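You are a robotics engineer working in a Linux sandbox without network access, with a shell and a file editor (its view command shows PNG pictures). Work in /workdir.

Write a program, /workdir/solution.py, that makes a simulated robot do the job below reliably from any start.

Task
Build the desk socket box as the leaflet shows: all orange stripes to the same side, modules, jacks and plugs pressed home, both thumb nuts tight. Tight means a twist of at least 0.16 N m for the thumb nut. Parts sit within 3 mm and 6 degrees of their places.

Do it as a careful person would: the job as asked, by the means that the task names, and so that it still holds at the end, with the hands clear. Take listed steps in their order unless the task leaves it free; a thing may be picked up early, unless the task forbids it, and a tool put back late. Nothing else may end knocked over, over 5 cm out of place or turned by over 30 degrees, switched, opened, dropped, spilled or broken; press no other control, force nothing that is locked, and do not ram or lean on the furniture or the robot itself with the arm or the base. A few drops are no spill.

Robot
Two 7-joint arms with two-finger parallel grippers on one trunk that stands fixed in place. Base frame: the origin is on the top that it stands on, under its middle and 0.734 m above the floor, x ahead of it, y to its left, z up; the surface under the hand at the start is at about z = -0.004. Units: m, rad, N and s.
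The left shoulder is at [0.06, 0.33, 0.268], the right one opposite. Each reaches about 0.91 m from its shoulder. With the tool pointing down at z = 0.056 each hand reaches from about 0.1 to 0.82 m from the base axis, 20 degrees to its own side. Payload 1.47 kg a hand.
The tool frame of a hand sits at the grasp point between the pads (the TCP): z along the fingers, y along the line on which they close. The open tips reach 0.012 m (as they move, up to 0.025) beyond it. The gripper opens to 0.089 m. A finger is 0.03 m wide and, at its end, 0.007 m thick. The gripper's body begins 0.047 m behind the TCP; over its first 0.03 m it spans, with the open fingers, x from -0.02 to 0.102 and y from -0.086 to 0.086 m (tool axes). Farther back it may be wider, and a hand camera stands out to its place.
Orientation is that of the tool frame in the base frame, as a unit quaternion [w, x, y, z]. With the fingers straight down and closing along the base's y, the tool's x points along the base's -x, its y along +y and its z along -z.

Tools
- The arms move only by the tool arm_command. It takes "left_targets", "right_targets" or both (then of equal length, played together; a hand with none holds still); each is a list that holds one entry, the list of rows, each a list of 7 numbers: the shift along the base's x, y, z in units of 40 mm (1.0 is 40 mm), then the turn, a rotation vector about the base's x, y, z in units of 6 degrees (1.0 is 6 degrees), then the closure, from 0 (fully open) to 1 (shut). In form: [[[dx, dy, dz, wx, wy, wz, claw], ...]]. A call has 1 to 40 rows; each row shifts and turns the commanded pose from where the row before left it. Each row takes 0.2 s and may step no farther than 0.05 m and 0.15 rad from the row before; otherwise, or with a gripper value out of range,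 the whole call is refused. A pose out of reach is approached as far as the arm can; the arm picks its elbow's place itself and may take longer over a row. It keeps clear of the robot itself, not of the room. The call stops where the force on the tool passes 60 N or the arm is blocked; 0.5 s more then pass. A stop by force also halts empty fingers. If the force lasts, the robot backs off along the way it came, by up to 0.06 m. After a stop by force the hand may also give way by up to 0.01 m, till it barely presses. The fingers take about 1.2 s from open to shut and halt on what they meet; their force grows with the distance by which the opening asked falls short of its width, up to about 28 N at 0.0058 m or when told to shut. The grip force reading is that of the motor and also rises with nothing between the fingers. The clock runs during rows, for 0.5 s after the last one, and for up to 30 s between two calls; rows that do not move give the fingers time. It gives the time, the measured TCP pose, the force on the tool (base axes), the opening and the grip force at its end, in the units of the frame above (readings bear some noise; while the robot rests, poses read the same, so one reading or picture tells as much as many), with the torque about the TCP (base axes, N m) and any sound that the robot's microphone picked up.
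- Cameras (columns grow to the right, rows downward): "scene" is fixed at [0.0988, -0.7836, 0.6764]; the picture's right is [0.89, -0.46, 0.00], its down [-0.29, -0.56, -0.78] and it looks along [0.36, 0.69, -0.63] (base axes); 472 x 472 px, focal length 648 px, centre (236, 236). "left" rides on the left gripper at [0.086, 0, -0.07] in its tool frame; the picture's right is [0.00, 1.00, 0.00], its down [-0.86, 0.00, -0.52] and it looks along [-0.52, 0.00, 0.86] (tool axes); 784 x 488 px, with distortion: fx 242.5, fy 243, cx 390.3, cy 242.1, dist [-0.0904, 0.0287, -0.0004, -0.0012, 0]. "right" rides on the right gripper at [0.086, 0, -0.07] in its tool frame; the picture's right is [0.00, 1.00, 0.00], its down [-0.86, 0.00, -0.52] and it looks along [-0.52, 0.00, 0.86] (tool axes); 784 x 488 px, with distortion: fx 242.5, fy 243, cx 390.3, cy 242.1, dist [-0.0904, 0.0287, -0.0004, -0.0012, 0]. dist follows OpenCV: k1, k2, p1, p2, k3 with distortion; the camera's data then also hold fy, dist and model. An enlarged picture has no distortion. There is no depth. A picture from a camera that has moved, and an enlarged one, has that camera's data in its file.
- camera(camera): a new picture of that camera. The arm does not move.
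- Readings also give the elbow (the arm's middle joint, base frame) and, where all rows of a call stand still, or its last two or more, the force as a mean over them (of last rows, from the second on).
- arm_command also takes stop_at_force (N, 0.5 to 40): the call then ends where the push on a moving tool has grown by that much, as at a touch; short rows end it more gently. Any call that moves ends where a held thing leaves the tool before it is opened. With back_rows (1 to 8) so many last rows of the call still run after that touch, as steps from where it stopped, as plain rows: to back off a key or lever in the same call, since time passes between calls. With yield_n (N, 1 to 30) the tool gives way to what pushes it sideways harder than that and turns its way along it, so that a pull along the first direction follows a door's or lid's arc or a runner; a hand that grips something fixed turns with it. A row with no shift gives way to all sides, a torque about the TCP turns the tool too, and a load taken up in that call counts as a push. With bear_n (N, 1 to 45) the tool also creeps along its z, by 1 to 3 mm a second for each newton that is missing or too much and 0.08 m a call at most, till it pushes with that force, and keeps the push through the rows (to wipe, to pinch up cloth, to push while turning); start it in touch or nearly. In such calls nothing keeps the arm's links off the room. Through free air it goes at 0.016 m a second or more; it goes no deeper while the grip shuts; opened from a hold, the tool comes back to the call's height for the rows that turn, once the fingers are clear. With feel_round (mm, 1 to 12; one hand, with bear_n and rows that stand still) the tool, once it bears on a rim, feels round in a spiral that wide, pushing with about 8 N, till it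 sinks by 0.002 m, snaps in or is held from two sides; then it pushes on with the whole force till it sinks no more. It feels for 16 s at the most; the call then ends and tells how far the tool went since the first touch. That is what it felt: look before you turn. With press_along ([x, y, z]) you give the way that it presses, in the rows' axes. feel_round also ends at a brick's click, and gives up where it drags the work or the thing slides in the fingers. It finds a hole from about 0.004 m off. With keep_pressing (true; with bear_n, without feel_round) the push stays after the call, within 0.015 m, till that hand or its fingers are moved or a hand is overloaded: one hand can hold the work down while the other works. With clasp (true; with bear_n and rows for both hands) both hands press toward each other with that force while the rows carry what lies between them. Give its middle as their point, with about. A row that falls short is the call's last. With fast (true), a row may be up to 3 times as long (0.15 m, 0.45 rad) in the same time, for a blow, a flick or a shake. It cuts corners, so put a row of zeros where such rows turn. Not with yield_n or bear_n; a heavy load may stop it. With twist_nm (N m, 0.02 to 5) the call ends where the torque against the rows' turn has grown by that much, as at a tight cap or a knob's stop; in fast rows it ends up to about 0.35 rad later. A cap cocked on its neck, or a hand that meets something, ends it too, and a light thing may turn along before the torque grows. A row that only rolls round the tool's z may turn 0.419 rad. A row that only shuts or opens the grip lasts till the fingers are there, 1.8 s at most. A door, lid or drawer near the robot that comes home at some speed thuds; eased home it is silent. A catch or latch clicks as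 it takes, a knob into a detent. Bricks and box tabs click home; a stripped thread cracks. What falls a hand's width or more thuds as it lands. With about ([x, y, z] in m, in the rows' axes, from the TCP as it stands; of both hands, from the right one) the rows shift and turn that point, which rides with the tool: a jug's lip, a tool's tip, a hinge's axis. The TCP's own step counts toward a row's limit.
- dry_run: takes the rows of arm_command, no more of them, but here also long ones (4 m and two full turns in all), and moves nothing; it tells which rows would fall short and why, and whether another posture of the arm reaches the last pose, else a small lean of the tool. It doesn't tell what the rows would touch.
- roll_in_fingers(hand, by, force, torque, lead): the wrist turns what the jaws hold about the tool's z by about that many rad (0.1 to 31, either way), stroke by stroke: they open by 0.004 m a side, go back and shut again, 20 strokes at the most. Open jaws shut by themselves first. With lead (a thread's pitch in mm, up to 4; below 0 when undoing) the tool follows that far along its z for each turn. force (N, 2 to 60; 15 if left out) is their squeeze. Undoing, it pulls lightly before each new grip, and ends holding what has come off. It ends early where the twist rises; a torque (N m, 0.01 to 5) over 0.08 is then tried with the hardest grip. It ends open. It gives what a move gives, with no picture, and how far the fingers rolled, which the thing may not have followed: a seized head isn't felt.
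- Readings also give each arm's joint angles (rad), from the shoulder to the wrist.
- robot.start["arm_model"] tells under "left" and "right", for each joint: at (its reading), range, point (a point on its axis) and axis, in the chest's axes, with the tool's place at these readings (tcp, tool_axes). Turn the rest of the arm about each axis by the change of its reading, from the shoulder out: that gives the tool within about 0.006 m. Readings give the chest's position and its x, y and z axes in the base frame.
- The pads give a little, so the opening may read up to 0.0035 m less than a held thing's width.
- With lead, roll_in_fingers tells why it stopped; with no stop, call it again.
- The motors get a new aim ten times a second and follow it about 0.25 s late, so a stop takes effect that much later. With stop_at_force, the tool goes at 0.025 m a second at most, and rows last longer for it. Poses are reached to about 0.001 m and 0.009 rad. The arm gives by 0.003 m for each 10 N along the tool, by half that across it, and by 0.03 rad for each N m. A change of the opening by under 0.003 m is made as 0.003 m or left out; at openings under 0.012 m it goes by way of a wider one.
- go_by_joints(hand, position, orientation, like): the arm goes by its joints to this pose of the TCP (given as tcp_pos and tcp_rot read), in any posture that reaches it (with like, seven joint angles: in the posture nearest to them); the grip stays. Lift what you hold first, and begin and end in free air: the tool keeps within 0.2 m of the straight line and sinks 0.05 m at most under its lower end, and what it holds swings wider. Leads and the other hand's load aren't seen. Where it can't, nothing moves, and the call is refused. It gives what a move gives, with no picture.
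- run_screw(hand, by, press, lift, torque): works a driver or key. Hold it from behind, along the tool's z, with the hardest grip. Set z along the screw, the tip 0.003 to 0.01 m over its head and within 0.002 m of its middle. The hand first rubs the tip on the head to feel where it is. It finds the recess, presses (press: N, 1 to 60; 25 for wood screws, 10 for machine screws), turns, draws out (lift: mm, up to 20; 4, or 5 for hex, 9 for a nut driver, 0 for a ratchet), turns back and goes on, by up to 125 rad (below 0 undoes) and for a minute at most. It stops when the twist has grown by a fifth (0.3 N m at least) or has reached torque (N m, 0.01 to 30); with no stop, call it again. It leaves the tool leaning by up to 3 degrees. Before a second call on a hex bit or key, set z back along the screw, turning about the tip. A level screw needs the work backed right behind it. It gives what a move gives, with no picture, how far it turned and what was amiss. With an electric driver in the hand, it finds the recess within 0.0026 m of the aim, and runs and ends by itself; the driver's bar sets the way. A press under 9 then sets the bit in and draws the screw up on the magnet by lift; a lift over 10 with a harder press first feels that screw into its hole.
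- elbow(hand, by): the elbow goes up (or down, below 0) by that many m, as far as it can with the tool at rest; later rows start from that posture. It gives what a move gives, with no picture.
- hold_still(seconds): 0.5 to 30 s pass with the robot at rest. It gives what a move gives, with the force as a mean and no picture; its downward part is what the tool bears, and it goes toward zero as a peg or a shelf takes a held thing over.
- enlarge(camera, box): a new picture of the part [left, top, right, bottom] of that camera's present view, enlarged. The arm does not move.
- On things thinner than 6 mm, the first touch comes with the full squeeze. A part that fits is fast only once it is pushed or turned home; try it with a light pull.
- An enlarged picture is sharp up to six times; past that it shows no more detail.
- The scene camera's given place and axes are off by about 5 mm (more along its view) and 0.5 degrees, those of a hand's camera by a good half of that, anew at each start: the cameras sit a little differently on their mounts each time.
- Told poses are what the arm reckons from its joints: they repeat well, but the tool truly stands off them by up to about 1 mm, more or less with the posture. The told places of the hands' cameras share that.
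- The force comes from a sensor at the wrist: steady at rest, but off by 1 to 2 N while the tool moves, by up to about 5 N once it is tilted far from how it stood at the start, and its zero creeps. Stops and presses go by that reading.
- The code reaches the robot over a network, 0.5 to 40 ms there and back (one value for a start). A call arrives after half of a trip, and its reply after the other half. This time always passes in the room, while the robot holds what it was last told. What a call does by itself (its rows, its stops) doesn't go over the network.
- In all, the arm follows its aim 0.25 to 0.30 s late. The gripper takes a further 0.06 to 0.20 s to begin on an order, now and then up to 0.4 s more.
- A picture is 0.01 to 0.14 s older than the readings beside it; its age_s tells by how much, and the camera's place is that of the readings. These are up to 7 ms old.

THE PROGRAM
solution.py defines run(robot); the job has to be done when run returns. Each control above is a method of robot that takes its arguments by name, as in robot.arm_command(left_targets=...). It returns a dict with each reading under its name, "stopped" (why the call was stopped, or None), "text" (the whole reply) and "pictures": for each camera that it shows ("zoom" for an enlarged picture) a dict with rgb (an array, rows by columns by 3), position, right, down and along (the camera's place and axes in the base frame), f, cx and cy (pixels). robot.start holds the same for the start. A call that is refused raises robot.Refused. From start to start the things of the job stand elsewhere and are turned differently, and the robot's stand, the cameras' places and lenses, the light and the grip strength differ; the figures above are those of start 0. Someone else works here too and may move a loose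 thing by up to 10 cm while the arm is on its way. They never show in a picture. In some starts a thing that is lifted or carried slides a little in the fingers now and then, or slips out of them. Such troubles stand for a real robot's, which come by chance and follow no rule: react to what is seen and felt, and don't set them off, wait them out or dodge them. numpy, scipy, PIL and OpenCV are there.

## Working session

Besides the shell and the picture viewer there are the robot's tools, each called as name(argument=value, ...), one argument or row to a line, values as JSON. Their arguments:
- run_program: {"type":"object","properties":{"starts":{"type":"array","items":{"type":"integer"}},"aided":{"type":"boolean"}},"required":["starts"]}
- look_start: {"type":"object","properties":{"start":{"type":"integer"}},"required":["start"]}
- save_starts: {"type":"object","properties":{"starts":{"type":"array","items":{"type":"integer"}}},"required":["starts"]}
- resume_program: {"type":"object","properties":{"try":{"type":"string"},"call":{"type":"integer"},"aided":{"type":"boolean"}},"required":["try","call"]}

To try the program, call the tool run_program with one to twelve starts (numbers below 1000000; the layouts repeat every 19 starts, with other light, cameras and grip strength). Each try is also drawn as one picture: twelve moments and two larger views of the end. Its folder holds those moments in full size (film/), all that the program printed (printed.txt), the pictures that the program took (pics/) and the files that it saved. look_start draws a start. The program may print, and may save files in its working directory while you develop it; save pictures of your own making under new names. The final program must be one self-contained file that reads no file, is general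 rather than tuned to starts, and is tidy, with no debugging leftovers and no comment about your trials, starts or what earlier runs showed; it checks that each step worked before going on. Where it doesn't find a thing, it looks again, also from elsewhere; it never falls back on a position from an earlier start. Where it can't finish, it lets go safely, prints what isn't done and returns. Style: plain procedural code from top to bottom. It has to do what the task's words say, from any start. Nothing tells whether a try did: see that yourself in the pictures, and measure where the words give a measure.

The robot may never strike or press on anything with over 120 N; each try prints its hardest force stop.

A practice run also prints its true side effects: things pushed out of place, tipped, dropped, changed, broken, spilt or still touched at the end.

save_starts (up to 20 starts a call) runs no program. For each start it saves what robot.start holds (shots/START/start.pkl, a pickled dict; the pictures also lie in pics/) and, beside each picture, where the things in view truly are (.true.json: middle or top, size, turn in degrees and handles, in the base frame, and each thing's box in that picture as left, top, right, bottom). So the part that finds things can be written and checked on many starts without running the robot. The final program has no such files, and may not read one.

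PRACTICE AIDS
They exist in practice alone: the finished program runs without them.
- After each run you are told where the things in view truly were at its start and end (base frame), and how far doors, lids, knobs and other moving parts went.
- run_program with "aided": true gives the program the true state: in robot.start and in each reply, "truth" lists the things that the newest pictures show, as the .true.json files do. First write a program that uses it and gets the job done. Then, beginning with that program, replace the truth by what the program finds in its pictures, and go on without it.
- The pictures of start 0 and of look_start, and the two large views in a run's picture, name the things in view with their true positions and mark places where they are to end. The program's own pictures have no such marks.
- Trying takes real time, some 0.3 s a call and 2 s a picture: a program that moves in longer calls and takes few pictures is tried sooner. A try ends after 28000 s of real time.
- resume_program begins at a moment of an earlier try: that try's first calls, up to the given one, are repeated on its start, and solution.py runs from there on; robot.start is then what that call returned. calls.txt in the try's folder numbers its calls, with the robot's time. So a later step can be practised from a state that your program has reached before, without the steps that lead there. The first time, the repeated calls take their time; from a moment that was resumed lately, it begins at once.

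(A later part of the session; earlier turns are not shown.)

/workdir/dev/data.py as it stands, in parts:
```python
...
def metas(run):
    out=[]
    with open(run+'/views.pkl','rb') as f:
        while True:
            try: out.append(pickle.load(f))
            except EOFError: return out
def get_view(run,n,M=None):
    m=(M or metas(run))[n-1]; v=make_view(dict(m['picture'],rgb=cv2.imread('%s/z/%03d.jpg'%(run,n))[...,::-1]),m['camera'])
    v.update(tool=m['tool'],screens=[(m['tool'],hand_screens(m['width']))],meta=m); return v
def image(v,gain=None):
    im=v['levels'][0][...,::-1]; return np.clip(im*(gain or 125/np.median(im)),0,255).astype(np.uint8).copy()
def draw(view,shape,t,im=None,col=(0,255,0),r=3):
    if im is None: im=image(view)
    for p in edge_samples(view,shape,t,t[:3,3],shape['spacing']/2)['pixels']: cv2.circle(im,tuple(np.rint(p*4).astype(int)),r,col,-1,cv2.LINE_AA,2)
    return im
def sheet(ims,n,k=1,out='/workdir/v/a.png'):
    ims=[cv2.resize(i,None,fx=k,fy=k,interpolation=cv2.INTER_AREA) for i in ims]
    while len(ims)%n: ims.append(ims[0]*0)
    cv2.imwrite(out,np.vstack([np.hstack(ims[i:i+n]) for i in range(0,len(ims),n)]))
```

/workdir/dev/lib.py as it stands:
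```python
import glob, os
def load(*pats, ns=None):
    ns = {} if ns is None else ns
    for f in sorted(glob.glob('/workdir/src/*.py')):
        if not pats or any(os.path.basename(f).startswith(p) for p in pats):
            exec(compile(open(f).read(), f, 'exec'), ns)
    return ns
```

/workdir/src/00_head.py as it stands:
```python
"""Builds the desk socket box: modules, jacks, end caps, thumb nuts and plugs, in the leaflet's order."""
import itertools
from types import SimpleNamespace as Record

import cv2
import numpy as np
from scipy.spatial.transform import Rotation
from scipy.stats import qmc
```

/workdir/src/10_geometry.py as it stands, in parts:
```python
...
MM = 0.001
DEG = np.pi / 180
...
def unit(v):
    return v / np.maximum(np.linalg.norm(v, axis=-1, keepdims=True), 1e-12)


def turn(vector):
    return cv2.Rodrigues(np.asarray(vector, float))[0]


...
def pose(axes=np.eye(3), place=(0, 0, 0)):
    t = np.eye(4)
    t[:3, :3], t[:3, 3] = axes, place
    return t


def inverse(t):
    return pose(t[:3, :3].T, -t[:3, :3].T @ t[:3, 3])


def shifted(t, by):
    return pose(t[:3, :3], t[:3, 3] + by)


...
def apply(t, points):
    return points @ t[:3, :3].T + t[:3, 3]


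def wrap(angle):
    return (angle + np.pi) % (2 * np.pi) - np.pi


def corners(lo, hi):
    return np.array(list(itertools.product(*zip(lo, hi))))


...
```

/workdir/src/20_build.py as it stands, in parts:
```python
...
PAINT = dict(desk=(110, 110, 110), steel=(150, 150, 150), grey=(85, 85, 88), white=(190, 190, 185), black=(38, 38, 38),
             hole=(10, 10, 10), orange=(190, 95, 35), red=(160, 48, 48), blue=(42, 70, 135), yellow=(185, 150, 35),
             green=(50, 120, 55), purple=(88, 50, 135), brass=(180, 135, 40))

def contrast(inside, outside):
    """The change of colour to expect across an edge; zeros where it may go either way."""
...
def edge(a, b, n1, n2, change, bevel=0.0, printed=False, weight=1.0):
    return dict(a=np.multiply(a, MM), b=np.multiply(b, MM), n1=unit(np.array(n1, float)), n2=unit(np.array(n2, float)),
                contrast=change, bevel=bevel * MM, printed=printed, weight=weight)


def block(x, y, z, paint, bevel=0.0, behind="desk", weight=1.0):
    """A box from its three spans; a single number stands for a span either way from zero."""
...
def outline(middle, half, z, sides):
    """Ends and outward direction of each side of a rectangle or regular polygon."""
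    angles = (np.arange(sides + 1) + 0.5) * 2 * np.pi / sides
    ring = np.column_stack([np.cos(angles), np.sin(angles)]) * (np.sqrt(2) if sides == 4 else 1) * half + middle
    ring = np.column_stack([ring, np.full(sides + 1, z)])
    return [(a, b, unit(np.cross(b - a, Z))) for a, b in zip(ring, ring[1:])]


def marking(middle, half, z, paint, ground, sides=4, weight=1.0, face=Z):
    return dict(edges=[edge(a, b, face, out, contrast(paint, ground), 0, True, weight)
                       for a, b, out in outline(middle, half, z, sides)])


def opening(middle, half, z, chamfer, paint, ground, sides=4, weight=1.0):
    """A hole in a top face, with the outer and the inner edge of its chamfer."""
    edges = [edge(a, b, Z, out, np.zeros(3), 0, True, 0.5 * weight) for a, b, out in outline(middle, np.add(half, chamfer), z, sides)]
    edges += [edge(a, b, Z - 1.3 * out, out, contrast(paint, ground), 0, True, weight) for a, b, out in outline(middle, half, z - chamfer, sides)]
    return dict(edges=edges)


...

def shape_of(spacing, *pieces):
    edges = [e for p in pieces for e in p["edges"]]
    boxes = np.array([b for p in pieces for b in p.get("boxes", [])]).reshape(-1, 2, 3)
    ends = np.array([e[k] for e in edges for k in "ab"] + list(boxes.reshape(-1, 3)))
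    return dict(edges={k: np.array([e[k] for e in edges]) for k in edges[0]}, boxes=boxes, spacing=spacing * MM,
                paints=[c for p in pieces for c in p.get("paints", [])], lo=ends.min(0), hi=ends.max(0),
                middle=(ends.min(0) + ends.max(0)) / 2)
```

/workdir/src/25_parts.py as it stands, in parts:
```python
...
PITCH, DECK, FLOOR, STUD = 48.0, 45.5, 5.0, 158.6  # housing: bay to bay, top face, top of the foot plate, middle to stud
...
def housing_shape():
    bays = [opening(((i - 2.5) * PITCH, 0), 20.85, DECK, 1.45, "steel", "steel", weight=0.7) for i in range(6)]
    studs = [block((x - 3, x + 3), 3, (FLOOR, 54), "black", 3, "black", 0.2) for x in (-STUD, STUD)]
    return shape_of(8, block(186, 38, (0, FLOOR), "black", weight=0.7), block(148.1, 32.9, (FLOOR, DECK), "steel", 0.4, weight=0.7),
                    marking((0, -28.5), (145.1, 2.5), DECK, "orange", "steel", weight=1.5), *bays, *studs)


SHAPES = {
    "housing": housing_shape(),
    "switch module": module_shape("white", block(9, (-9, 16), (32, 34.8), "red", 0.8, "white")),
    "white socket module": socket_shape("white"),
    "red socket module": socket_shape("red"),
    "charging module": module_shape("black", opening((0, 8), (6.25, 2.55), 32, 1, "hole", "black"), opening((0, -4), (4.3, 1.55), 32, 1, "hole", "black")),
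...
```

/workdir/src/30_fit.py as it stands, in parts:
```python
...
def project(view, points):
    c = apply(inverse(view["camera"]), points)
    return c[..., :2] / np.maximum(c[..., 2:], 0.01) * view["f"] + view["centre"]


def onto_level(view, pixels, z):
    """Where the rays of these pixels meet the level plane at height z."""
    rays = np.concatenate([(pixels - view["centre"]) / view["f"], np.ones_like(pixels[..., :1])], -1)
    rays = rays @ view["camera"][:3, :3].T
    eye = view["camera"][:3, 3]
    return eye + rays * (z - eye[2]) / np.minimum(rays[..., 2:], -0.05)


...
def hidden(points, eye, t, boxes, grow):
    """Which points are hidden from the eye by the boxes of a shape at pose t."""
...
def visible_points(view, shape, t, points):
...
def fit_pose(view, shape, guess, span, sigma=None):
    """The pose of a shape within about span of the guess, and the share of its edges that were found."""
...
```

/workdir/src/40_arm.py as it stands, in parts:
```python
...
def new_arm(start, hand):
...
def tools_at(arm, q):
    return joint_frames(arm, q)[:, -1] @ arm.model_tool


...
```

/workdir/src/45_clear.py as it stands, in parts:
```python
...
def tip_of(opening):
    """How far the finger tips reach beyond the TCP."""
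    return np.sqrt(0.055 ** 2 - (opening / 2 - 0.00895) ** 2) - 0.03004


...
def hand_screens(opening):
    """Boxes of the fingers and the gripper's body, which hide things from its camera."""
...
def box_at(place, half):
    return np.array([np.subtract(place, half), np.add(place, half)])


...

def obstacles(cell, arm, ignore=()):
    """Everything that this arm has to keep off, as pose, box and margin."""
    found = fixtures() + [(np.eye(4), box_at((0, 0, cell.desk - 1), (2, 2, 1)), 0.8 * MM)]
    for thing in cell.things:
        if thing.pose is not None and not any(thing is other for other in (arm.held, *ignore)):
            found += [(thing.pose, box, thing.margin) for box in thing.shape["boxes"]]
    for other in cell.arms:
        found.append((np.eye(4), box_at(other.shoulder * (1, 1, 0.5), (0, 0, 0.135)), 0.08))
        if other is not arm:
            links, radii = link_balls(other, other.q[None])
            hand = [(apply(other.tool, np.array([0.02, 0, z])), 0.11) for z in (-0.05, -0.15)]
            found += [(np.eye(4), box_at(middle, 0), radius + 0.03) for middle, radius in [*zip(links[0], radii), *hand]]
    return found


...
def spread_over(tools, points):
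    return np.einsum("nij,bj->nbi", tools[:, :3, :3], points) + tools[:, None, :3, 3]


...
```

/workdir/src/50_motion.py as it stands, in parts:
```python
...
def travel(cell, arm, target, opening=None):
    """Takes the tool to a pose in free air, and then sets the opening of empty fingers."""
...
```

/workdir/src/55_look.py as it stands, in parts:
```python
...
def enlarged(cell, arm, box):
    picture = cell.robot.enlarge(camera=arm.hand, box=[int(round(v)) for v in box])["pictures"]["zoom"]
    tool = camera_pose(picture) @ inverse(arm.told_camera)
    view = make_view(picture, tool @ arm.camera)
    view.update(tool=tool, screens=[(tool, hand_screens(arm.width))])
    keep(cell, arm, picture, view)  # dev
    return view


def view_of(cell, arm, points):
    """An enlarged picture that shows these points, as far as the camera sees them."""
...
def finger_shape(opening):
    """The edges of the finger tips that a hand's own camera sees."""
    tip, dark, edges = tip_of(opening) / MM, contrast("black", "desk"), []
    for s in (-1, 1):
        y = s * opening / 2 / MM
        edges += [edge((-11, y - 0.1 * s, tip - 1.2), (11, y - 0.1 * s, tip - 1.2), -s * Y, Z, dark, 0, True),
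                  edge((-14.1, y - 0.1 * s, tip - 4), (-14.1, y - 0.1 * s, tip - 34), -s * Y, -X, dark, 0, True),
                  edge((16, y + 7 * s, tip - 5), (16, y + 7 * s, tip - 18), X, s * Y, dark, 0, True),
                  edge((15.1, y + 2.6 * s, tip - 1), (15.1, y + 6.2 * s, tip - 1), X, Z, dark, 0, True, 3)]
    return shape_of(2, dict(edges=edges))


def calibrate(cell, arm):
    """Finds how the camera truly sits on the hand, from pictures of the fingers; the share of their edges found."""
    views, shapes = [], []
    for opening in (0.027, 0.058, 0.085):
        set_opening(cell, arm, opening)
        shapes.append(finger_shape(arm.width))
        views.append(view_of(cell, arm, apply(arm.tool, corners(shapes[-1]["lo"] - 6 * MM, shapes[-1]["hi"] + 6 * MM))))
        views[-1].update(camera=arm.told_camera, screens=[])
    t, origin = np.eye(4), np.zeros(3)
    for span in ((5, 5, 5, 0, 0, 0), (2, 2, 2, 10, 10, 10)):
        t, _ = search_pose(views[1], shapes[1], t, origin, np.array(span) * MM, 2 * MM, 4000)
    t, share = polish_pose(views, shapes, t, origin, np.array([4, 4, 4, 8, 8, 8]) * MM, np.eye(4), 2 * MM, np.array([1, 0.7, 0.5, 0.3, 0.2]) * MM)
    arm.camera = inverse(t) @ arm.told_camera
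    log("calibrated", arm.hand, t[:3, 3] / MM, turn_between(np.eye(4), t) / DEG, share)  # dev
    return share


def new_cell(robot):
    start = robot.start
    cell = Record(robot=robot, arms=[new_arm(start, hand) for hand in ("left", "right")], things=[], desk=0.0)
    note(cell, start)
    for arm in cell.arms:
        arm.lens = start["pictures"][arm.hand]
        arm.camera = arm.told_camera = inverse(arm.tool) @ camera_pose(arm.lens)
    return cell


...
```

View /workdir/v/a.png

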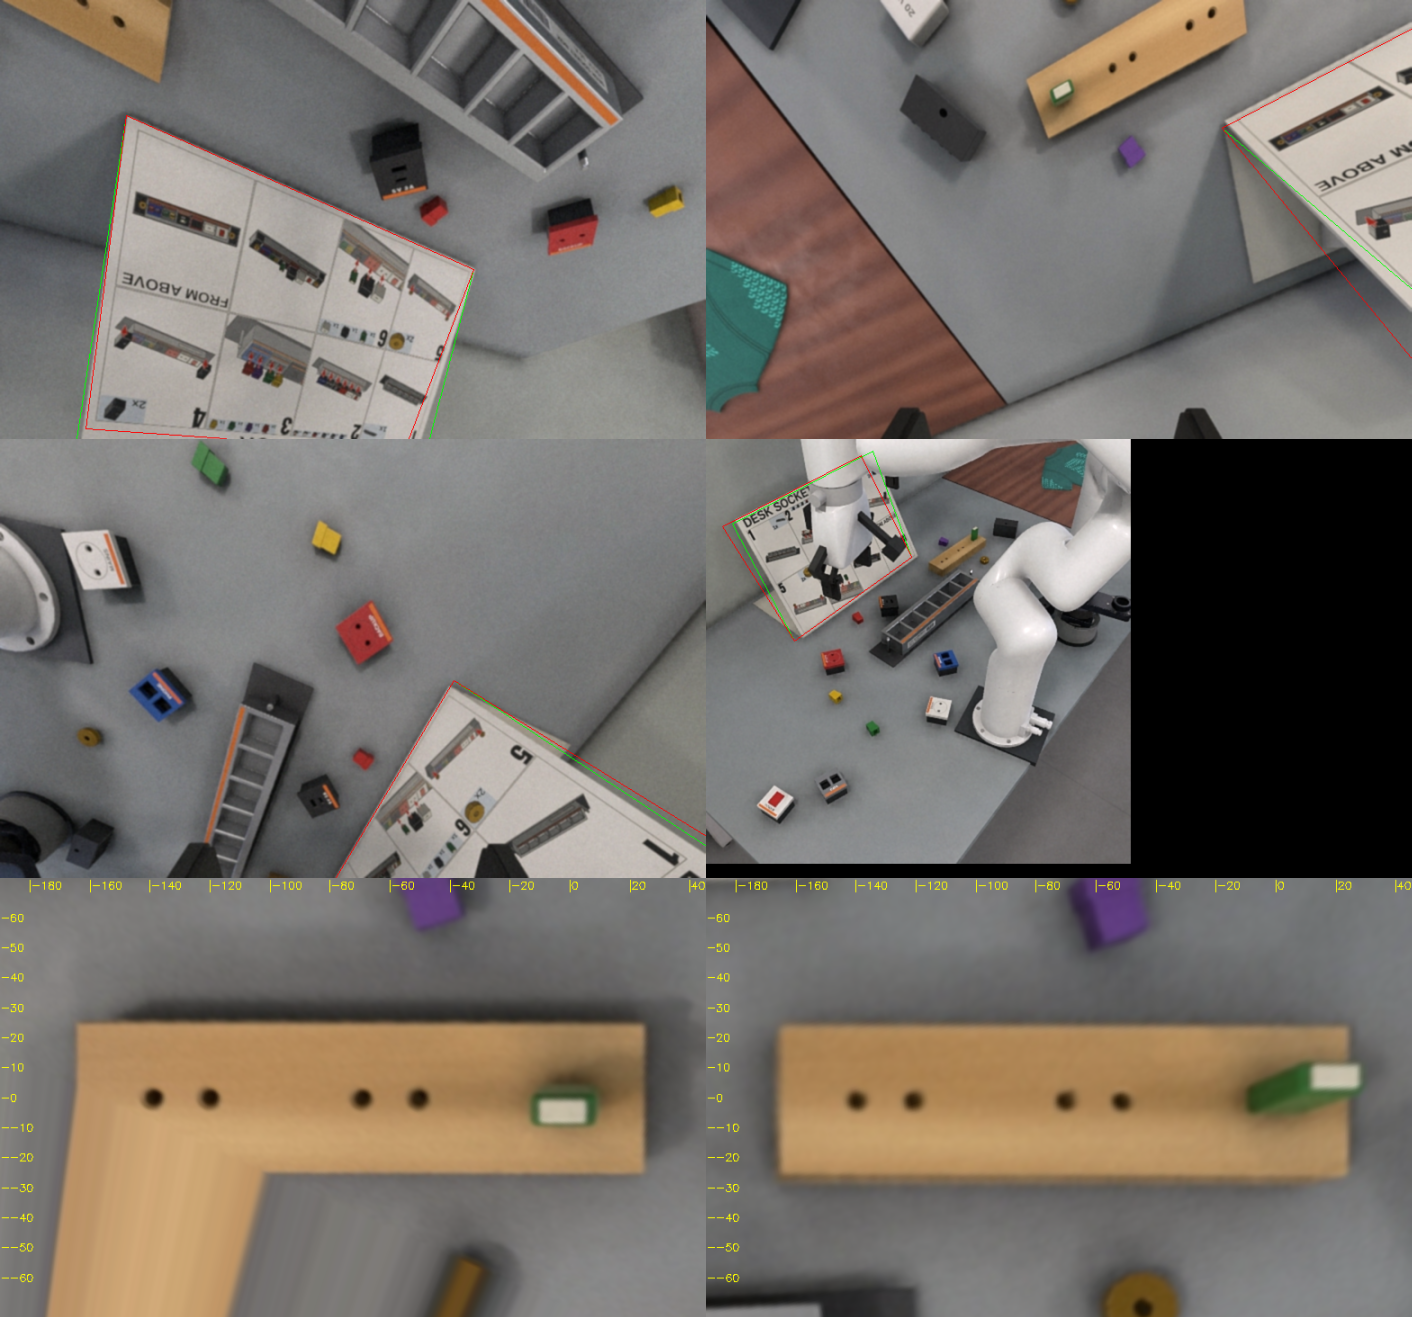

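```bash
cd /workdir; python3 - <<'E'
s=open('src/00_head.py').read().replace("from scipy.spatial.transform","from scipy.spatial import ConvexHull\nfrom scipy.spatial.transform"); open('src/00_head.py','w').write(s)
s=open('src/20_build.py').read()
s=s.replace("brass=(180, 135, 40))","brass=(180, 135, 40), wood=(185, 140, 80))")
s=s.replace('''def marking(middle, half, z, paint, ground, sides=4, weight=1.0, face=Z):
    return dict(edges=[edge(a, b, face, out, contrast(paint, ground), 0, True, weight)
                       for a, b, out in outline(middle, half, z, sides)])
''','''def marking(middle, half, z, paint, ground, sides=4, weight=1.0):
    edges = [edge(a, b, Z, out, contrast(paint, ground), 0, True, weight) for a, b, out in outline(middle, half, z, sides)]
    return dict(edges=edges, patches=[(middle, np.broadcast_to(half, 2), z, paint)])
''')
s=s.replace('''z - chamfer, sides)]
    return dict(edges=edges)''','''z - chamfer, sides)]
    return dict(edges=edges, patches=[(middle, np.broadcast_to(half, 2), z, paint)])''')
s=s[:s.index("def shape_of")]+'''def grid(lo, hi, step):
    """Points evenly spread through a box, about a step apart."""
    counts = np.maximum(1, np.round(np.subtract(hi, lo) / step)).astype(int)
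    return np.array(list(itertools.product(*[a + (b - a) * (np.arange(n) + 0.5) / n for a, b, n in zip(lo, hi, counts)])))


def skin_of(boxes, paints, patches, step):
    """Points on a shape's surface, with their normals, paints and weights; printed patches count extra."""
    skin = []
    for box, paint in zip(boxes, paints):
        for axis, end in itertools.product(range(3), (0, 1)):
            face, normal = box.copy(), np.eye(3)[axis] * (2 * end - 1)
            face[:, axis] = box[end, axis]
            points = grid(*face, step)
            area = np.prod(np.delete(box[1] - box[0], axis)) / len(points)
            for p in points:
                covered = ((p + 1e-4 * normal > boxes[:, 0]) & (p + 1e-4 * normal < boxes[:, 1])).all(1).any()
                printed = any((np.abs(p / MM - (*middle, z)) < (*(half + 1), 0.1)).all() for middle, half, z, _ in patches)
                if not covered and not printed:
                    skin.append((p, normal, list(PAINT).index(paint), area))
    for middle, half, z, paint in patches:
        points = grid((*(middle - 0.8 * half), z), (*(middle + 0.8 * half), z), step / MM) * MM
        skin += [(p, Z, list(PAINT).index(paint), 3 * np.prod(2 * half * MM) / len(points)) for p in points]
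    return dict(zip(("points", "normals", "paints", "areas"), map(np.array, zip(*skin))))


def rests_of(boxes):
    """The poses in which a solid of these boxes lies steadily on a level top at height zero."""
    faces = np.unique(ConvexHull(np.vstack([corners(*box) for box in boxes])).equations.round(6), axis=0)
    centre = np.average(boxes.mean(1), 0, np.prod(boxes[:, 1] - boxes[:, 0], 1))
    rests = []
    for normal, offset in zip(faces[:, :3], faces[:, 3]):
        sideways = unit(np.cross(normal, X if abs(normal[0]) < 0.8 else Y))
        axes = np.array([np.cross(sideways, -normal), sideways, -normal])
        feet = centre - (normal @ centre + offset) * normal + 1.2 * MM * np.vstack([axes[:2], -axes[:2]])
        if (feet @ faces[:, :3].T + faces[:, 3]).max() < 1e-5 and -offset - normal @ centre < 0.03:
            rests.append(pose(axes, (0, 0, -offset)))
    return sorted(rests, key=lambda t: -t[2, 2])


def edge_table(edges):
    return {key: np.array([e[key] for e in edges]) for key in edges[0]}


def shape_of(spacing, *pieces):
    boxes, paints, patches, edges = ([v for piece in pieces for v in piece.get(key, [])] for key in ("boxes", "paints", "patches", "edges"))
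    boxes = np.array(boxes)
    lo, hi = boxes[:, 0].min(0), boxes[:, 1].max(0)
    return dict(edges=edge_table(edges), boxes=boxes, spacing=spacing * MM, lo=lo, hi=hi, middle=(lo + hi) / 2,
                skin=skin_of(boxes, paints, patches, 2 * spacing * MM), rests=rests_of(boxes))
'''
open('src/20_build.py','w').write(s)
s=open('src/55_look.py').read()
s=s.replace("    return shape_of(2, dict(edges=edges))","    return dict(edges=edge_table(edges), boxes=[], spacing=2 * MM)")
s=s.replace('''        views.append(view_of(cell, arm, apply(arm.tool, corners(shapes[-1]["lo"] - 6 * MM, shapes[-1]["hi"] + 6 * MM))))''','''        tips = box_at((0, 0, tip_of(arm.width) - 0.017), (0.022, arm.width / 2 + 0.013, 0.023))
        views.append(view_of(cell, arm, apply(arm.tool, corners(*tips))))''')
open('src/55_look.py','w').write(s)
s=open('src/25_parts.py').read()
s=s.replace('''    "housing": housing_shape(),
''','''    "housing": housing_shape(),
    "leaflet": shape_of(20, block(212, (0, 3), (0, 297), "white")),
    "stand": shape_of(6, block(95, 25, (0, 27), "wood")),
''')
open('src/25_parts.py','w').write(s)
E
cat > src/60_find.py <<'E'
# ---------------------------------------------------------------- finding things in a picture

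HUES = dict(red=(3, 12), orange=(21, 10), wood=(35, 12), yellow=(45, 12), brass=(45, 14), green=(124, 35), blue=(224, 22), purple=(273, 24))
WORK_AREA = np.array([(-0.04, -0.82), (0.76, 0.82)])
RESTING = np.array([10 * MM, 10 * MM, 0.7 * MM, 0.7 * DEG, 0.7 * DEG, 20 * DEG])  # how free a pose on the desk is


def ramp(value, zero, one):
    return np.clip((value - zero) / (one - zero), 0, 1)


def screen_off(cell, view, *ignore):
    """Tells the view what may hide things in it."""
    arm = view["arm"]
    solid = obstacles(cell, arm, ignore, with_desk=False)
    view["screens"] = [(view["tool"], hand_screens(view["width"]))]
    view["screens"] += [(t, (box + np.array([[-1], [1]]) * 0.8 * margin * (margin > 0.02))[None]) for t, box, margin in solid]
    if arm.held and not any(arm.held is thing for thing in ignore):
        view["screens"].append((view["tool"] @ arm.in_hand, arm.held.shape["boxes"]))


def open_desk(cell, view, grow):
    """At a quarter of the picture's size: where it shows nothing that is known."""
    rows, columns = view["levels"][2].shape[:2]
    pixels = 4.0 * np.stack(np.meshgrid(np.arange(columns), np.arange(rows)), -1).reshape(-1, 2)
    points, eye = onto_level(view, pixels, cell.desk), view["camera"][:3, 3]
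    free = ((points[:, :2] > WORK_AREA[0]) & (points[:, :2] < WORK_AREA[1])).all(1)
    for t, boxes in view["screens"]:
        seen = project(view, apply(t, corners(boxes[:, 0].min(0) - grow, boxes[:, 1].max(0) + grow)))
        near = free & (pixels > seen.min(0) - 8).all(1) & (pixels < seen.max(0) + 8).all(1)
        free[near] = ~hidden(points[near], eye, t, boxes, grow)
    return free.reshape(rows, columns)


def judge_paints(cell, view):
    """Adds to the view, for each paint, how much each pixel looks like it."""
    screen_off(cell, view)
    small = view["levels"][2]
    plain = open_desk(cell, view, 2 * MM) & (small.min(2) > 0.8 * small.max(2))
    hue, tint, light = cv2.split(cv2.cvtColor(view["levels"][0] / 255, cv2.COLOR_RGB2HSV))
    light = light * 255 / np.median(small.max(2)[plain] if plain.sum() > 300 else small.max(2))
    like = {paint: np.exp(-(((hue - at + 180) % 360 - 180) / width) ** 2) * ramp(tint, 0.15, 0.33) for paint, (at, width) in HUES.items()}
    like["desk"] = like["steel"] = dull = ramp(tint, 0.36, 0.2)
    like["hole"] = ramp(light, 0.85, 0.55)
    like["black"] = like["hole"] * ramp(tint * light, 0.25, 0.15)
    like["white"] = dull * ramp(light, 0.95, 1.35)
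    like["grey"] = dull * ramp(light, 0.35, 0.6) * ramp(light, 1.7, 1.35)
    view["like"] = np.array([like[paint] for paint in PAINT], np.float32)


def likeness(view, paints, pixels):
    at = np.clip(np.rint(pixels).astype(int), 0, view["size"] - 1)
    return view["like"][paints, at[..., 1], at[..., 0]]


def facing(view, points, normals):
    """How much of each bit of surface the camera sees; faces in the light count most."""
    return np.maximum((unit(view["camera"][:3, 3] - points) * normals).sum(-1), 0) * (0.6 + 0.4 * normals[..., 2])


def in_sight(view, shape, t):
    """The share of a shape's near side that is in the picture and unhidden, and how well its paints agree there."""
    skin = shape["skin"]
    points = apply(t, skin["points"])
    weight = skin["areas"] * facing(view, points, skin["normals"] @ t[:3, :3].T)
    weight *= ~hidden(points, view["camera"][:3, 3], t, shape["boxes"], -0.4 * MM)
    seen = weight * visible_points(view, shape, t, points)
    if not seen.any():
        return 0.0, 0.0
    area = np.bincount(skin["paints"], seen)
    agreed = np.bincount(skin["paints"], seen * likeness(view, skin["paints"], project(view, points)))
    return seen.sum() / weight.sum(), (agreed / np.sqrt(area + 1e-12)).sum() / np.sqrt(area).sum()


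def rated_fit(view, shape, guess, span, sigma=RESTING):
    """A shape's fitted pose and its rating from 0 to 1, by edges and paints."""
    t, share = fit_pose(view, shape, guess, span, sigma)
    sight, agreement = in_sight(view, shape, t)
    return share * agreement * min(1, sight / 0.7), t


def long_guesses(view, paint, level, reach, side):
    """Poses of a long thing whose edge at y = side, from -reach to reach, is a straight border of this paint."""
    mask = cv2.morphologyEx((view["like"][list(PAINT).index(paint)] > 0.5).astype(np.uint8), cv2.MORPH_CLOSE, np.ones((3, 3)))
    for contour in cv2.findContours(mask, cv2.RETR_EXTERNAL, cv2.CHAIN_APPROX_SIMPLE)[0]:
        ring = onto_level(view, cv2.approxPolyDP(contour, 3, True)[:, 0].astype(float), level)
        for a, b in zip(ring, np.roll(ring, -1, 0)):
            if 0.08 < np.linalg.norm(b - a) < 2.2 * reach:
                along = unit(b - a)
                axes = np.column_stack([along, np.cross(Z, along), Z])
                for end, s in ((a, -1), (b, 1)):
                    if visible_points(view, dict(boxes=[]), None, end + s * 0.015 * along[None])[0]:
                        yield pose(axes, end - axes @ (s * reach, side, 0))


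def find_long(cell, view, thing):
    """Looks for the housing, the stand or the leaflet."""
    paint, height, reach, side, lean = dict(housing=("orange", DECK * MM, 0.145, -0.029, 0), stand=("wood", 0.027, 0.095, -0.025, 0),
                                            leaflet=("white", 0.002, 0.212, 0, 25 * DEG))[thing.name]
    screen_off(cell, view, thing)
    lift = 1 * MM if cell.housing.pose is not None else 12 * MM
    span, sigma = (10 * MM, 10 * MM, lift, 0, 0, 2.5 * DEG), (0.02, 0.02, lift, 0.003, 0.003, 0.1)
    best = 0.0, None
    for guess in long_guesses(view, paint, cell.desk + height, reach, side):
        guess = shifted(guess, -Z * height) @ pose(turn(-X * lean))
        if in_sight(view, thing.shape, guess)[1] > 0.4 and (not lean or guess[0, 1] > 0.5 and guess[0, 3] > 0.3):
            t, share = fit_pose(view, thing.shape, guess, span, sigma)
            sight, agreement = in_sight(view, thing.shape, t)
            best = max(best, (share * agreement * min(1, sight / (0.08 if lean else 0.4)), t), key=lambda found: found[0])
    log("  long", thing.name, best[0])  # dev
    if best[0] > max(0.4, thing.rating):
        thing.rating, thing.pose = best


def spots_of(cell, view, free, paint):
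    """Places on the desk where the unexplained part of the picture shows a blob of this paint."""
    like = cv2.resize(view["like"][list(PAINT).index(paint)], free.shape[::-1], interpolation=cv2.INTER_AREA) * free
    middle = onto_level(view, view["size"][None] / 2, cell.desk)
    scale = view["f"] / 4 / apply(inverse(view["camera"]), middle)[0, 2]
    blurred = cv2.GaussianBlur(like, (0, 0), scale * (8 * MM if paint in ("black", "white") else 5 * MM))
    size = 2 * int(scale * 0.012) + 3
    rows, columns = np.nonzero((blurred == cv2.dilate(blurred, np.ones((size, size)))) & (blurred > 0.3))
    order = np.argsort(-blurred[rows, columns])[:12]
    return 4.0 * np.column_stack([columns, rows])[order]


def rough_poses(cell, view, shape, rests, pixel):
    """The few resting poses near a pixel in which a shape's paints fit the picture best."""
    skin, found = shape["skin"], []
    spins = np.array([pose(turn(Z * yaw)) for yaw in np.arange(0, 360, 15) * DEG])
    reach = 0.4 * (shape["hi"] - shape["lo"]).max()
    steps = grid((-reach, -reach, 0), (reach, reach, 0), reach / 4.5)
    for rest in rests:
        height = apply(rest, shape["middle"])[2]
        spot = onto_level(view, pixel[None], cell.desk + height)[0]
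        poses = spins @ rest
        poses[:, :3, 3] = spot - poses[:, :3, :3] @ shape["middle"]
        points = spread_over(poses, skin["points"])
        weight = skin["areas"] * facing(view, points, np.einsum("nij,bj->nbi", poses[:, :3, :3], skin["normals"]))
        used = weight.any(0)
        moves = project(view, spot + steps) - project(view, spot)
        like = likeness(view, skin["paints"][used], project(view, points[:, used])[:, None] + moves[None, :, None])
        scores = np.einsum("nsb,nb->ns", like - 0.5, weight[:, used])
        best, step = scores.max(1), scores.argmax(1)
        peaks = (best >= np.roll(best, 1)) & (best > np.roll(best, -1)) | (best == best.max())
        found += [(best[n], shifted(poses[n], steps[step[n]])) for n in np.nonzero(peaks & (best > 0.15 * weight.sum(1)))[0]]
    found.sort(key=lambda guess: -guess[0])
    return [t for score, t in found if score > 0.8 * found[0][0]][:4]


def identify(cell, view, pixel, names):
    """The best rated of these kinds of part at a pixel: rating, name and pose."""
    best, span = (0.0, None, None), (5 * MM, 5 * MM, 0, 0, 0, 10 * DEG)
    for usual in (True, False):
        for name in names:
            shape = SHAPES[name]
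            rests = [t for t in shape["rests"] if (t[2, :3] @ KINDS[name].lies > 0.9) == usual]
            for guess in rough_poses(cell, view, shape, rests, pixel):
                rating, t = rated_fit(view, shape, guess, span)
                rating *= 1 if usual else 0.85
                if rating > best[0]:
                    best = rating, name, t
        if best[0] > 0.55:
            break
    return best


def centre_of(thing):
    return apply(thing.pose, thing.shape["middle"])


def find_parts(cell, view):
    """Checks the loose parts that should be in the view, and puts a name to whatever else lies there."""
    loose, checked = [p for p in cell.parts if not p.seated and p is not view["arm"].held], []
    for part in loose:
        screen_off(cell, view, part)
        if part.pose is not None and in_sight(view, part.shape, part.pose)[0] > 0.85:
            rating, t = rated_fit(view, part.shape, part.pose, (5 * MM, 5 * MM, 0, 0, 0, 8 * DEG))
            log("  check", part.name, rating)  # dev
            part.last_seen, part.pose = centre_of(part), t if rating > SURE else None
            checked += [part] * (part.pose is not None)
    for paint in ("blue", "white", "red", "green", "purple", "yellow", "black"):
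        screen_off(cell, view)
        for pixel in spots_of(cell, view, open_desk(cell, view, 2 * MM), paint):
            screen_off(cell, view)
            waiting = [p for p in loose if paint in KINDS[p.name].paints and not any(p is c for c in checked)]
            if not waiting or not visible_points(view, dict(boxes=[]), None, onto_level(view, pixel[None], cell.desk + 3 * MM))[0]:
                continue
            rating, name, t = identify(cell, view, pixel, sorted({p.name for p in waiting}))
            log("  blob", paint, pixel, name, rating)  # dev
            if rating > SURE:
                part = min((p for p in waiting if p.name == name), key=lambda p: -1 if p.pose is None else p.rating)
                if part.pose is None or rating > min(part.rating, 0.55):
                    part.pose, part.rating = t, rating
                    checked.append(part)


def take_in(cell, view):
    """Learns what it can from a picture of the desk."""
    judge_paints(cell, view)
    for thing in (cell.housing, cell.leaflet, cell.stand):
        if thing.rating < 0.6:
            find_long(cell, view, thing)
            if thing is cell.housing and thing.pose is not None:
                cell.desk = thing.pose[2, 3]
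    if cell.housing.pose is not None:
        find_parts(cell, view)
E
cat >> src/25_parts.py <<'E'
SHAPES["stick light"]["rests"].append(pose(place=(0, 0, 0.015)))
SURE = 0.4

KINDS = {
    **{name: Record(paints=(paint, "black"), lies=Z) for name, paint in (("switch module", "white"), ("white socket module", "white"), ("red socket module", "red"),
       ("charging module", "black"), ("data module", "black"), ("phone module", "blue"))},
    **{paint + " jack": Record(paints=(paint,), lies=X) for paint in ("yellow", "green", "purple", "red")},
    "end cap": Record(paints=("black",), lies=Z),
    "thumb nut": Record(paints=("yellow",), lies=Z),
    "charger": Record(paints=("white",), lies=Y),
    "adaptor": Record(paints=("black",), lies=Y),
    "stick light": Record(paints=("green",), lies=Z),
}


def new_thing(name, margin):
    return Record(name=name, shape=SHAPES[name], pose=None, rating=0.0, margin=margin, seated=False, last_seen=None)
E
python3 - <<'E'
s=open('/workdir/src/45_clear.py').read()
s=s.replace("def obstacles(cell, arm, ignore=()):","def obstacles(cell, arm, ignore=(), with_desk=True):").replace("(2, 2, 1)), 0.8 * MM)]","(2, 2, 1)), 0.8 * MM)] * with_desk")
open('/workdir/src/45_clear.py','w').write(s)
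s=open('/workdir/src/55_look.py').read()
s=s.replace("view.update(tool=tool, screens=[(tool, hand_screens(arm.width))])","view.update(arm=arm, tool=tool, width=arm.width)")
s=s.replace('''    cell = Record(robot=robot, arms=[new_arm(start, hand) for hand in ("left", "right")], things=[], desk=0.0)
''','''    cell = Record(robot=robot, arms=[new_arm(start, hand) for hand in ("left", "right")], desk=-0.004,
                  housing=new_thing("housing", 0.3 * MM), leaflet=new_thing("leaflet", 0.015), stand=new_thing("stand", 2 * MM))
    cell.parts = [new_thing(name, 2.5 * MM) for name in KINDS for _ in range(2 if name in ("end cap", "thumb nut") else 1)]
    cell.things = [cell.housing, cell.leaflet, cell.stand, *cell.parts]
''')
open('/workdir/src/55_look.py','w').write(s)
E
cat >> dev/data.py <<'E'
def offline_cell(start):
    st=pickle.load(open(f'/workdir/shots/{start%19}/start.pkl','rb')); c=new_cell(Record(start=st))
    for a in c.arms: a.q=np.array([-1.08,-0.474,0,2.284,0,1.332,0]); a.tool=tools_at(a,a.q[None])[0]
    return c
def attach(c,v):
    m=v['meta']; a=[a for a in c.arms if a.hand==m['hand']][0]
    for o in c.arms: o.q=np.array([-1.08,-0.474,0,2.284,0,1.332,0]); o.tool=tools_at(o,o.q[None])[0]
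    a.q=m['q']; a.tool=m['tool']; a.width=m['width']; v.update(arm=a,width=m['width']); return v
E
cat > dev/d1.py <<'E'
exec(open('/workdir/dev/data.py').read())
verbose=os.environ.get('V')
def log(*a):
    if verbose and not isinstance(a[0],dict): print(*[round(float(v),2) if isinstance(v,(float,np.floating)) else v for v in a])
for s in map(int,sys.argv[1:]):
    run=f'runs/012_start{s}'; M=metas(run); c=offline_cell(s); T=list(pickle.load(open(run+'/truth.pkl','rb')).values()); ims=[]; t0=time.time()
    for n in (15,7,6,14,5,13,4,12):
        v=attach(c,get_view(run,n,M)); log('view',n); take_in(c,v); im=image(v); v['screens']=[]
        for p in c.things:
            if p.pose is not None: draw(v,p.shape,p.pose,im,r=2)
        ims.append(im)
    out=[]
    for p in c.things:
        if p.pose is None: out.append('%s MISSING'%p.name); continue
        x=centre_of(p); t=min(T,key=lambda t:np.linalg.norm(x[:2]-t['centre'][:2])); d=np.linalg.norm(x[:2]-t['centre'][:2])
        dy=abs(wrap(np.arctan2(p.pose[1,0],p.pose[0,0])-t['yaw']*DEG))/DEG if t['tilt']<5 and 'nut' not in p.name and 'light' not in p.name else 0
        ok=p.name.split()[-1] in t['name'] and d<.003 and dy<4
        out.append('%.2f'%p.rating if ok or p.name in('leaflet','stand') else '[%s %.2f ?%s %.0fmm %.0fdeg]'%(p.name,p.rating,t['name'],d/MM,dy))
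    print(s,'%.0fs'%(time.time()-t0),'desk %.1f'%(c.desk/MM),T[0]['foot_top_z'][0],' '.join(out))
    sheet(ims[:6],2,.9)
E
python3 dev/d1.py 0 5 10 11 14 3
```

```text
0 53s desk -3.0 -0.004 0.85 0.67 0.87 0.84 0.83 0.86 0.59 0.83 0.80 0.79 0.60 0.70 [red jack 0.73 ?network jack 3mm 0deg] 0.98 [end cap 0.78 ?end cap 1mm 180deg] 0.71 0.72 0.83 [adaptor 0.59 ?end cap 13mm 121deg] stick light MISSING
5 45s desk -6.2 -0.004 0.89 0.62 0.71 0.93 [white socket module 0.95 ?socket module 3mm 1deg] 0.97 [charging module 0.86 ?charging module 6mm 1deg] [data module 0.57 ?data module 5mm 0deg] [phone module 0.83 ?phone module 4mm 1deg] 0.75 [green jack 0.64 ?network jack 4mm 0deg] [purple jack 0.61 ?network jack 5mm 0deg] [red jack 0.85 ?network jack 3mm 0deg] [end cap 1.00 ?end cap 4mm 1deg] end cap MISSING [thumb nut 0.66 ?network jack 76mm 0deg] [thumb nut 0.64 ?network jack 99mm 0deg] 0.66 [adaptor 0.66 ?power adaptor 4mm 0deg] stick light MISSING
10 58s desk -5.4 -0.005 0.87 0.64 0.98 0.92 0.90 0.90 0.85 0.90 0.83 0.71 0.66 0.67 0.63 [end cap 0.44 ?end cap 2mm 179deg] 0.89 0.71 [thumb nut 0.71 ?thumb nut 92mm 0deg] 0.95 0.97 stick light MISSING
11 60s desk -2.4 -0.002 0.85 0.75 0.99 0.74 0.82 0.88 0.85 0.84 0.71 0.83 0.63 0.59 0.77 0.59 [end cap 0.40 ?end cap 4mm 88deg] [thumb nut 0.85 ?end cap 93mm 0deg] [thumb nut 0.64 ?stick light 160mm 0deg] 0.80 0.95 stick light MISSING
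14 42s desk -8.7 -0.007 0.94 0.80 0.87 switch module MISSING 0.82 0.89 [charging module 0.75 ?charging module 3mm 0deg] 0.84 0.68 0.79 0.72 0.63 0.74 0.96 0.98 [thumb nut 0.66 ?network jack 83mm 0deg] [thumb nut 0.68 ?tablet charger 85mm 0deg] 0.67 0.86 stick light MISSING
3 61s desk -4.3 -0.006 0.87 0.85 0.88 0.85 0.82 0.84 0.79 0.77 0.76 0.78 0.72 0.77 0.72 1.00 1.00 [thumb nut 0.64 ?stick light 81mm 0deg] [thumb nut 0.59 ?phone module 129mm 0deg] 0.91 0.86 stick light MISSING
```

```bash
cd /workdir
ls src; V=1 python3 dev/d1.py 0 2>&1 | cut -c1-90 | tr '\n' ';' | cut -c1-5000
```

```text
00_head.py
10_geometry.py
20_build.py
25_parts.py
30_fit.py
40_arm.py
45_clear.py
50_motion.py
55_look.py
60_find.py
view 15;  long housing 0.85;  long leaflet 0.67;  long stand 0.0;  blob blue [420. 308.] phone module 0.8;  blob white [516. 232.] white socket module 0.83;  blob white [484. 424.] None 0.0;  blob white [528. 348.] None 0.0;  blob white [436. 372.] None 0.0;  blob white [348. 384.] None 0.0;  blob white [468. 328.] None 0.0;  blob red [392.  88.] red jack 0.73;  blob red [388. 444.] red socket module 0.86;  blob green [360. 472.] green jack 0.6;  blob yellow [600. 328.] thumb nut 0.71;  blob yellow [488. 364.] yellow jack 0.79;  blob yellow [452. 400.] thumb nut 0.25;  blob black [424. 200.] adaptor 0.94;  blob black [592.  56.] data module 0.19;  blob black [500. 192.] end cap 0.42;  blob black [476. 216.] switch module 0.31;  blob black [412. 472.] charging module 0.42;  blob black [676. 332.] end cap 0.36;  blob black [416. 284.] end cap 0.37;  blob black [672. 376.] data module 0.18;  blob black [376.  40.] None 0.0;view 7;  long stand 0.87;  check white socket module 0.87;  check red socket module 0.88;  check charging module 0.34;  check phone module 0.89;  check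 yellow jack 0.73;  check green jack 0.65;  check red jack 0.61;  check end cap 0.37;  check thumb nut 0.69;  check adaptor 0.81;  blob white [544. 356.] charger 0.83;  blob white [684. 484.] None 0.0;  blob white [728. 484.] None 0.0;  blob white [272. 144.] None 0.0;  blob white [152. 280.] None 0.0;  blob white [ 64. 416.] None 0.0;  blob white [236.  68.] None 0.0;  blob white [120. 312.] None 0.0;  blob white [220. 208.] None 0.0;  blob purple [684. 340.] purple jack 0.7;  blob yellow [200. 264.] thumb nut 0.72;  blob black [ 88. 152.] data module 0.26;  blob black [396. 364.] end cap 0.46;  blob black [456. 468.] end cap 0.78;  blob black [ 48. 264.] data module 0.43;  blob black [ 28. 136.] charging module 0.28;  blob black [356. 340.] charging module 0.22;  blob black [520. 336.] None 0.0;  blob black [368. 408.] charging module 0.36;  blob black [552. 380.] None 0.0;  blob black [364. 296.] charging module 0.18;  blob black [192. 164.] None 0.0;  blob black [240. 400.] None 0.0;view 6;  check white socket module 0.84;  check red socket module 0.79;  check data module 0.37;  check phone module 0.84;  check yellow jack 0.83;  check green jack 0.82;  check end cap 0.25;  check thumb nut 0.72;  check thumb nut 0.96;  check adaptor 0.96;  blob white [88. 44.] switch module 0.84;  blob white [ 88. 412.] None 0.0;  blob white [ 64. 308.] None 0.0;  blob white [644. 440.] None 0.0;  blob white [200. 236.] None 0.0;  blob white [176. 308.] None 0.0;  blob white [136. 348.] None 0.0;  blob white [144. 188.] None 0.0;  blob white [136. 272.] None 0.0;  blob white [352. 252.] None 0.0;  blob black [640. 128.] end cap 0.29;  blob black [620. 232.] end cap 0.31;  blob black [760. 244.] charging module 0.24;  blob black [252. 160.] data module 0.24;  blob black [568. 164.] data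 module 0.24;  blob black [504. 392.] end cap 0.28;  blob black [268. 292.] data module 0.34;  blob black [448. 424.] data module 0.34;  blob black [568. 208.] data module 0.22;  blob black [208. 160.] charging module 0.59;view 14;  check white socket module 0.83;  check red socket module 0.87;  check charging module 0.88;  check phone module 0.81;  check yellow jack 0.82;  check green jack 0.61;  check red jack 0.73;  check end cap 0.63;  check thumb nut 0.66;  check thumb nut 0.7;  check adaptor 0.94;  blob white [744.  56.] None 0.0;  blob white [256. 372.] None 0.0;  blob white [192. 408.] None 0.0;  blob white [548. 376.] None 0.0;  blob white [300. 324.] None 0.0;  blob white [568. 108.] None 0.0;  blob white [568. 124.] None 0.0;  blob white [168. 340.] None 0.0;  blob white [212. 320.] None 0.0;  blob white [736. 160.] None 0.0;  blob white [764. 144.] None 0.0;  blob black [392. 188.] end cap 0.51;  blob black [272. 228.] data module 0.32;  blob black [372. 432.] data module 0.3;  blob black [228. 172.] data module 0.24;  blob black [180. 248.] data module 0.2;  blob black [468. 108.] data module 0.1;  blob black [228.  40.] None 0.0;  blob black [448. 180.] data module 0.11;  blob black [484. 324.] data module 0.3;view 5;  check switch module 0.86;  check white socket module 0.93;  check red socket module 0.86;  check charging module 0.83;  check phone module 0.92;  check yellow jack 0.89;  check green jack 0.63;  check thumb nut 0.68;  check adaptor 0.83;  blob white [ 76. 484.] None 0.0;  blob white [276. 484.] None 0.0;  blob white [232. 420.] None 0.0;  blob white [196. 388.] None 0.0;  blob white [184. 324.] None 0.0;  blob white [188. 292.] None 0.0;  blob white [312. 372.] None 0.0;  blob white [344. 244.] None 0.0;  blob black [692. 364.] end cap 0.44;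  blob black [32. 76.] data module 0.16;  blob black [640. 364.] data module 0.32;  blob black [392. 448.] data module 0.47;  blob black [644. 316.] end cap 0.38;  blob black [612. 304.] end cap 0.28;  blob black [488. 120.] None 0.0;  blob black [580. 320.] None 0.0;  blob black [ 16. 192.] None 0.0;  blob blac
```

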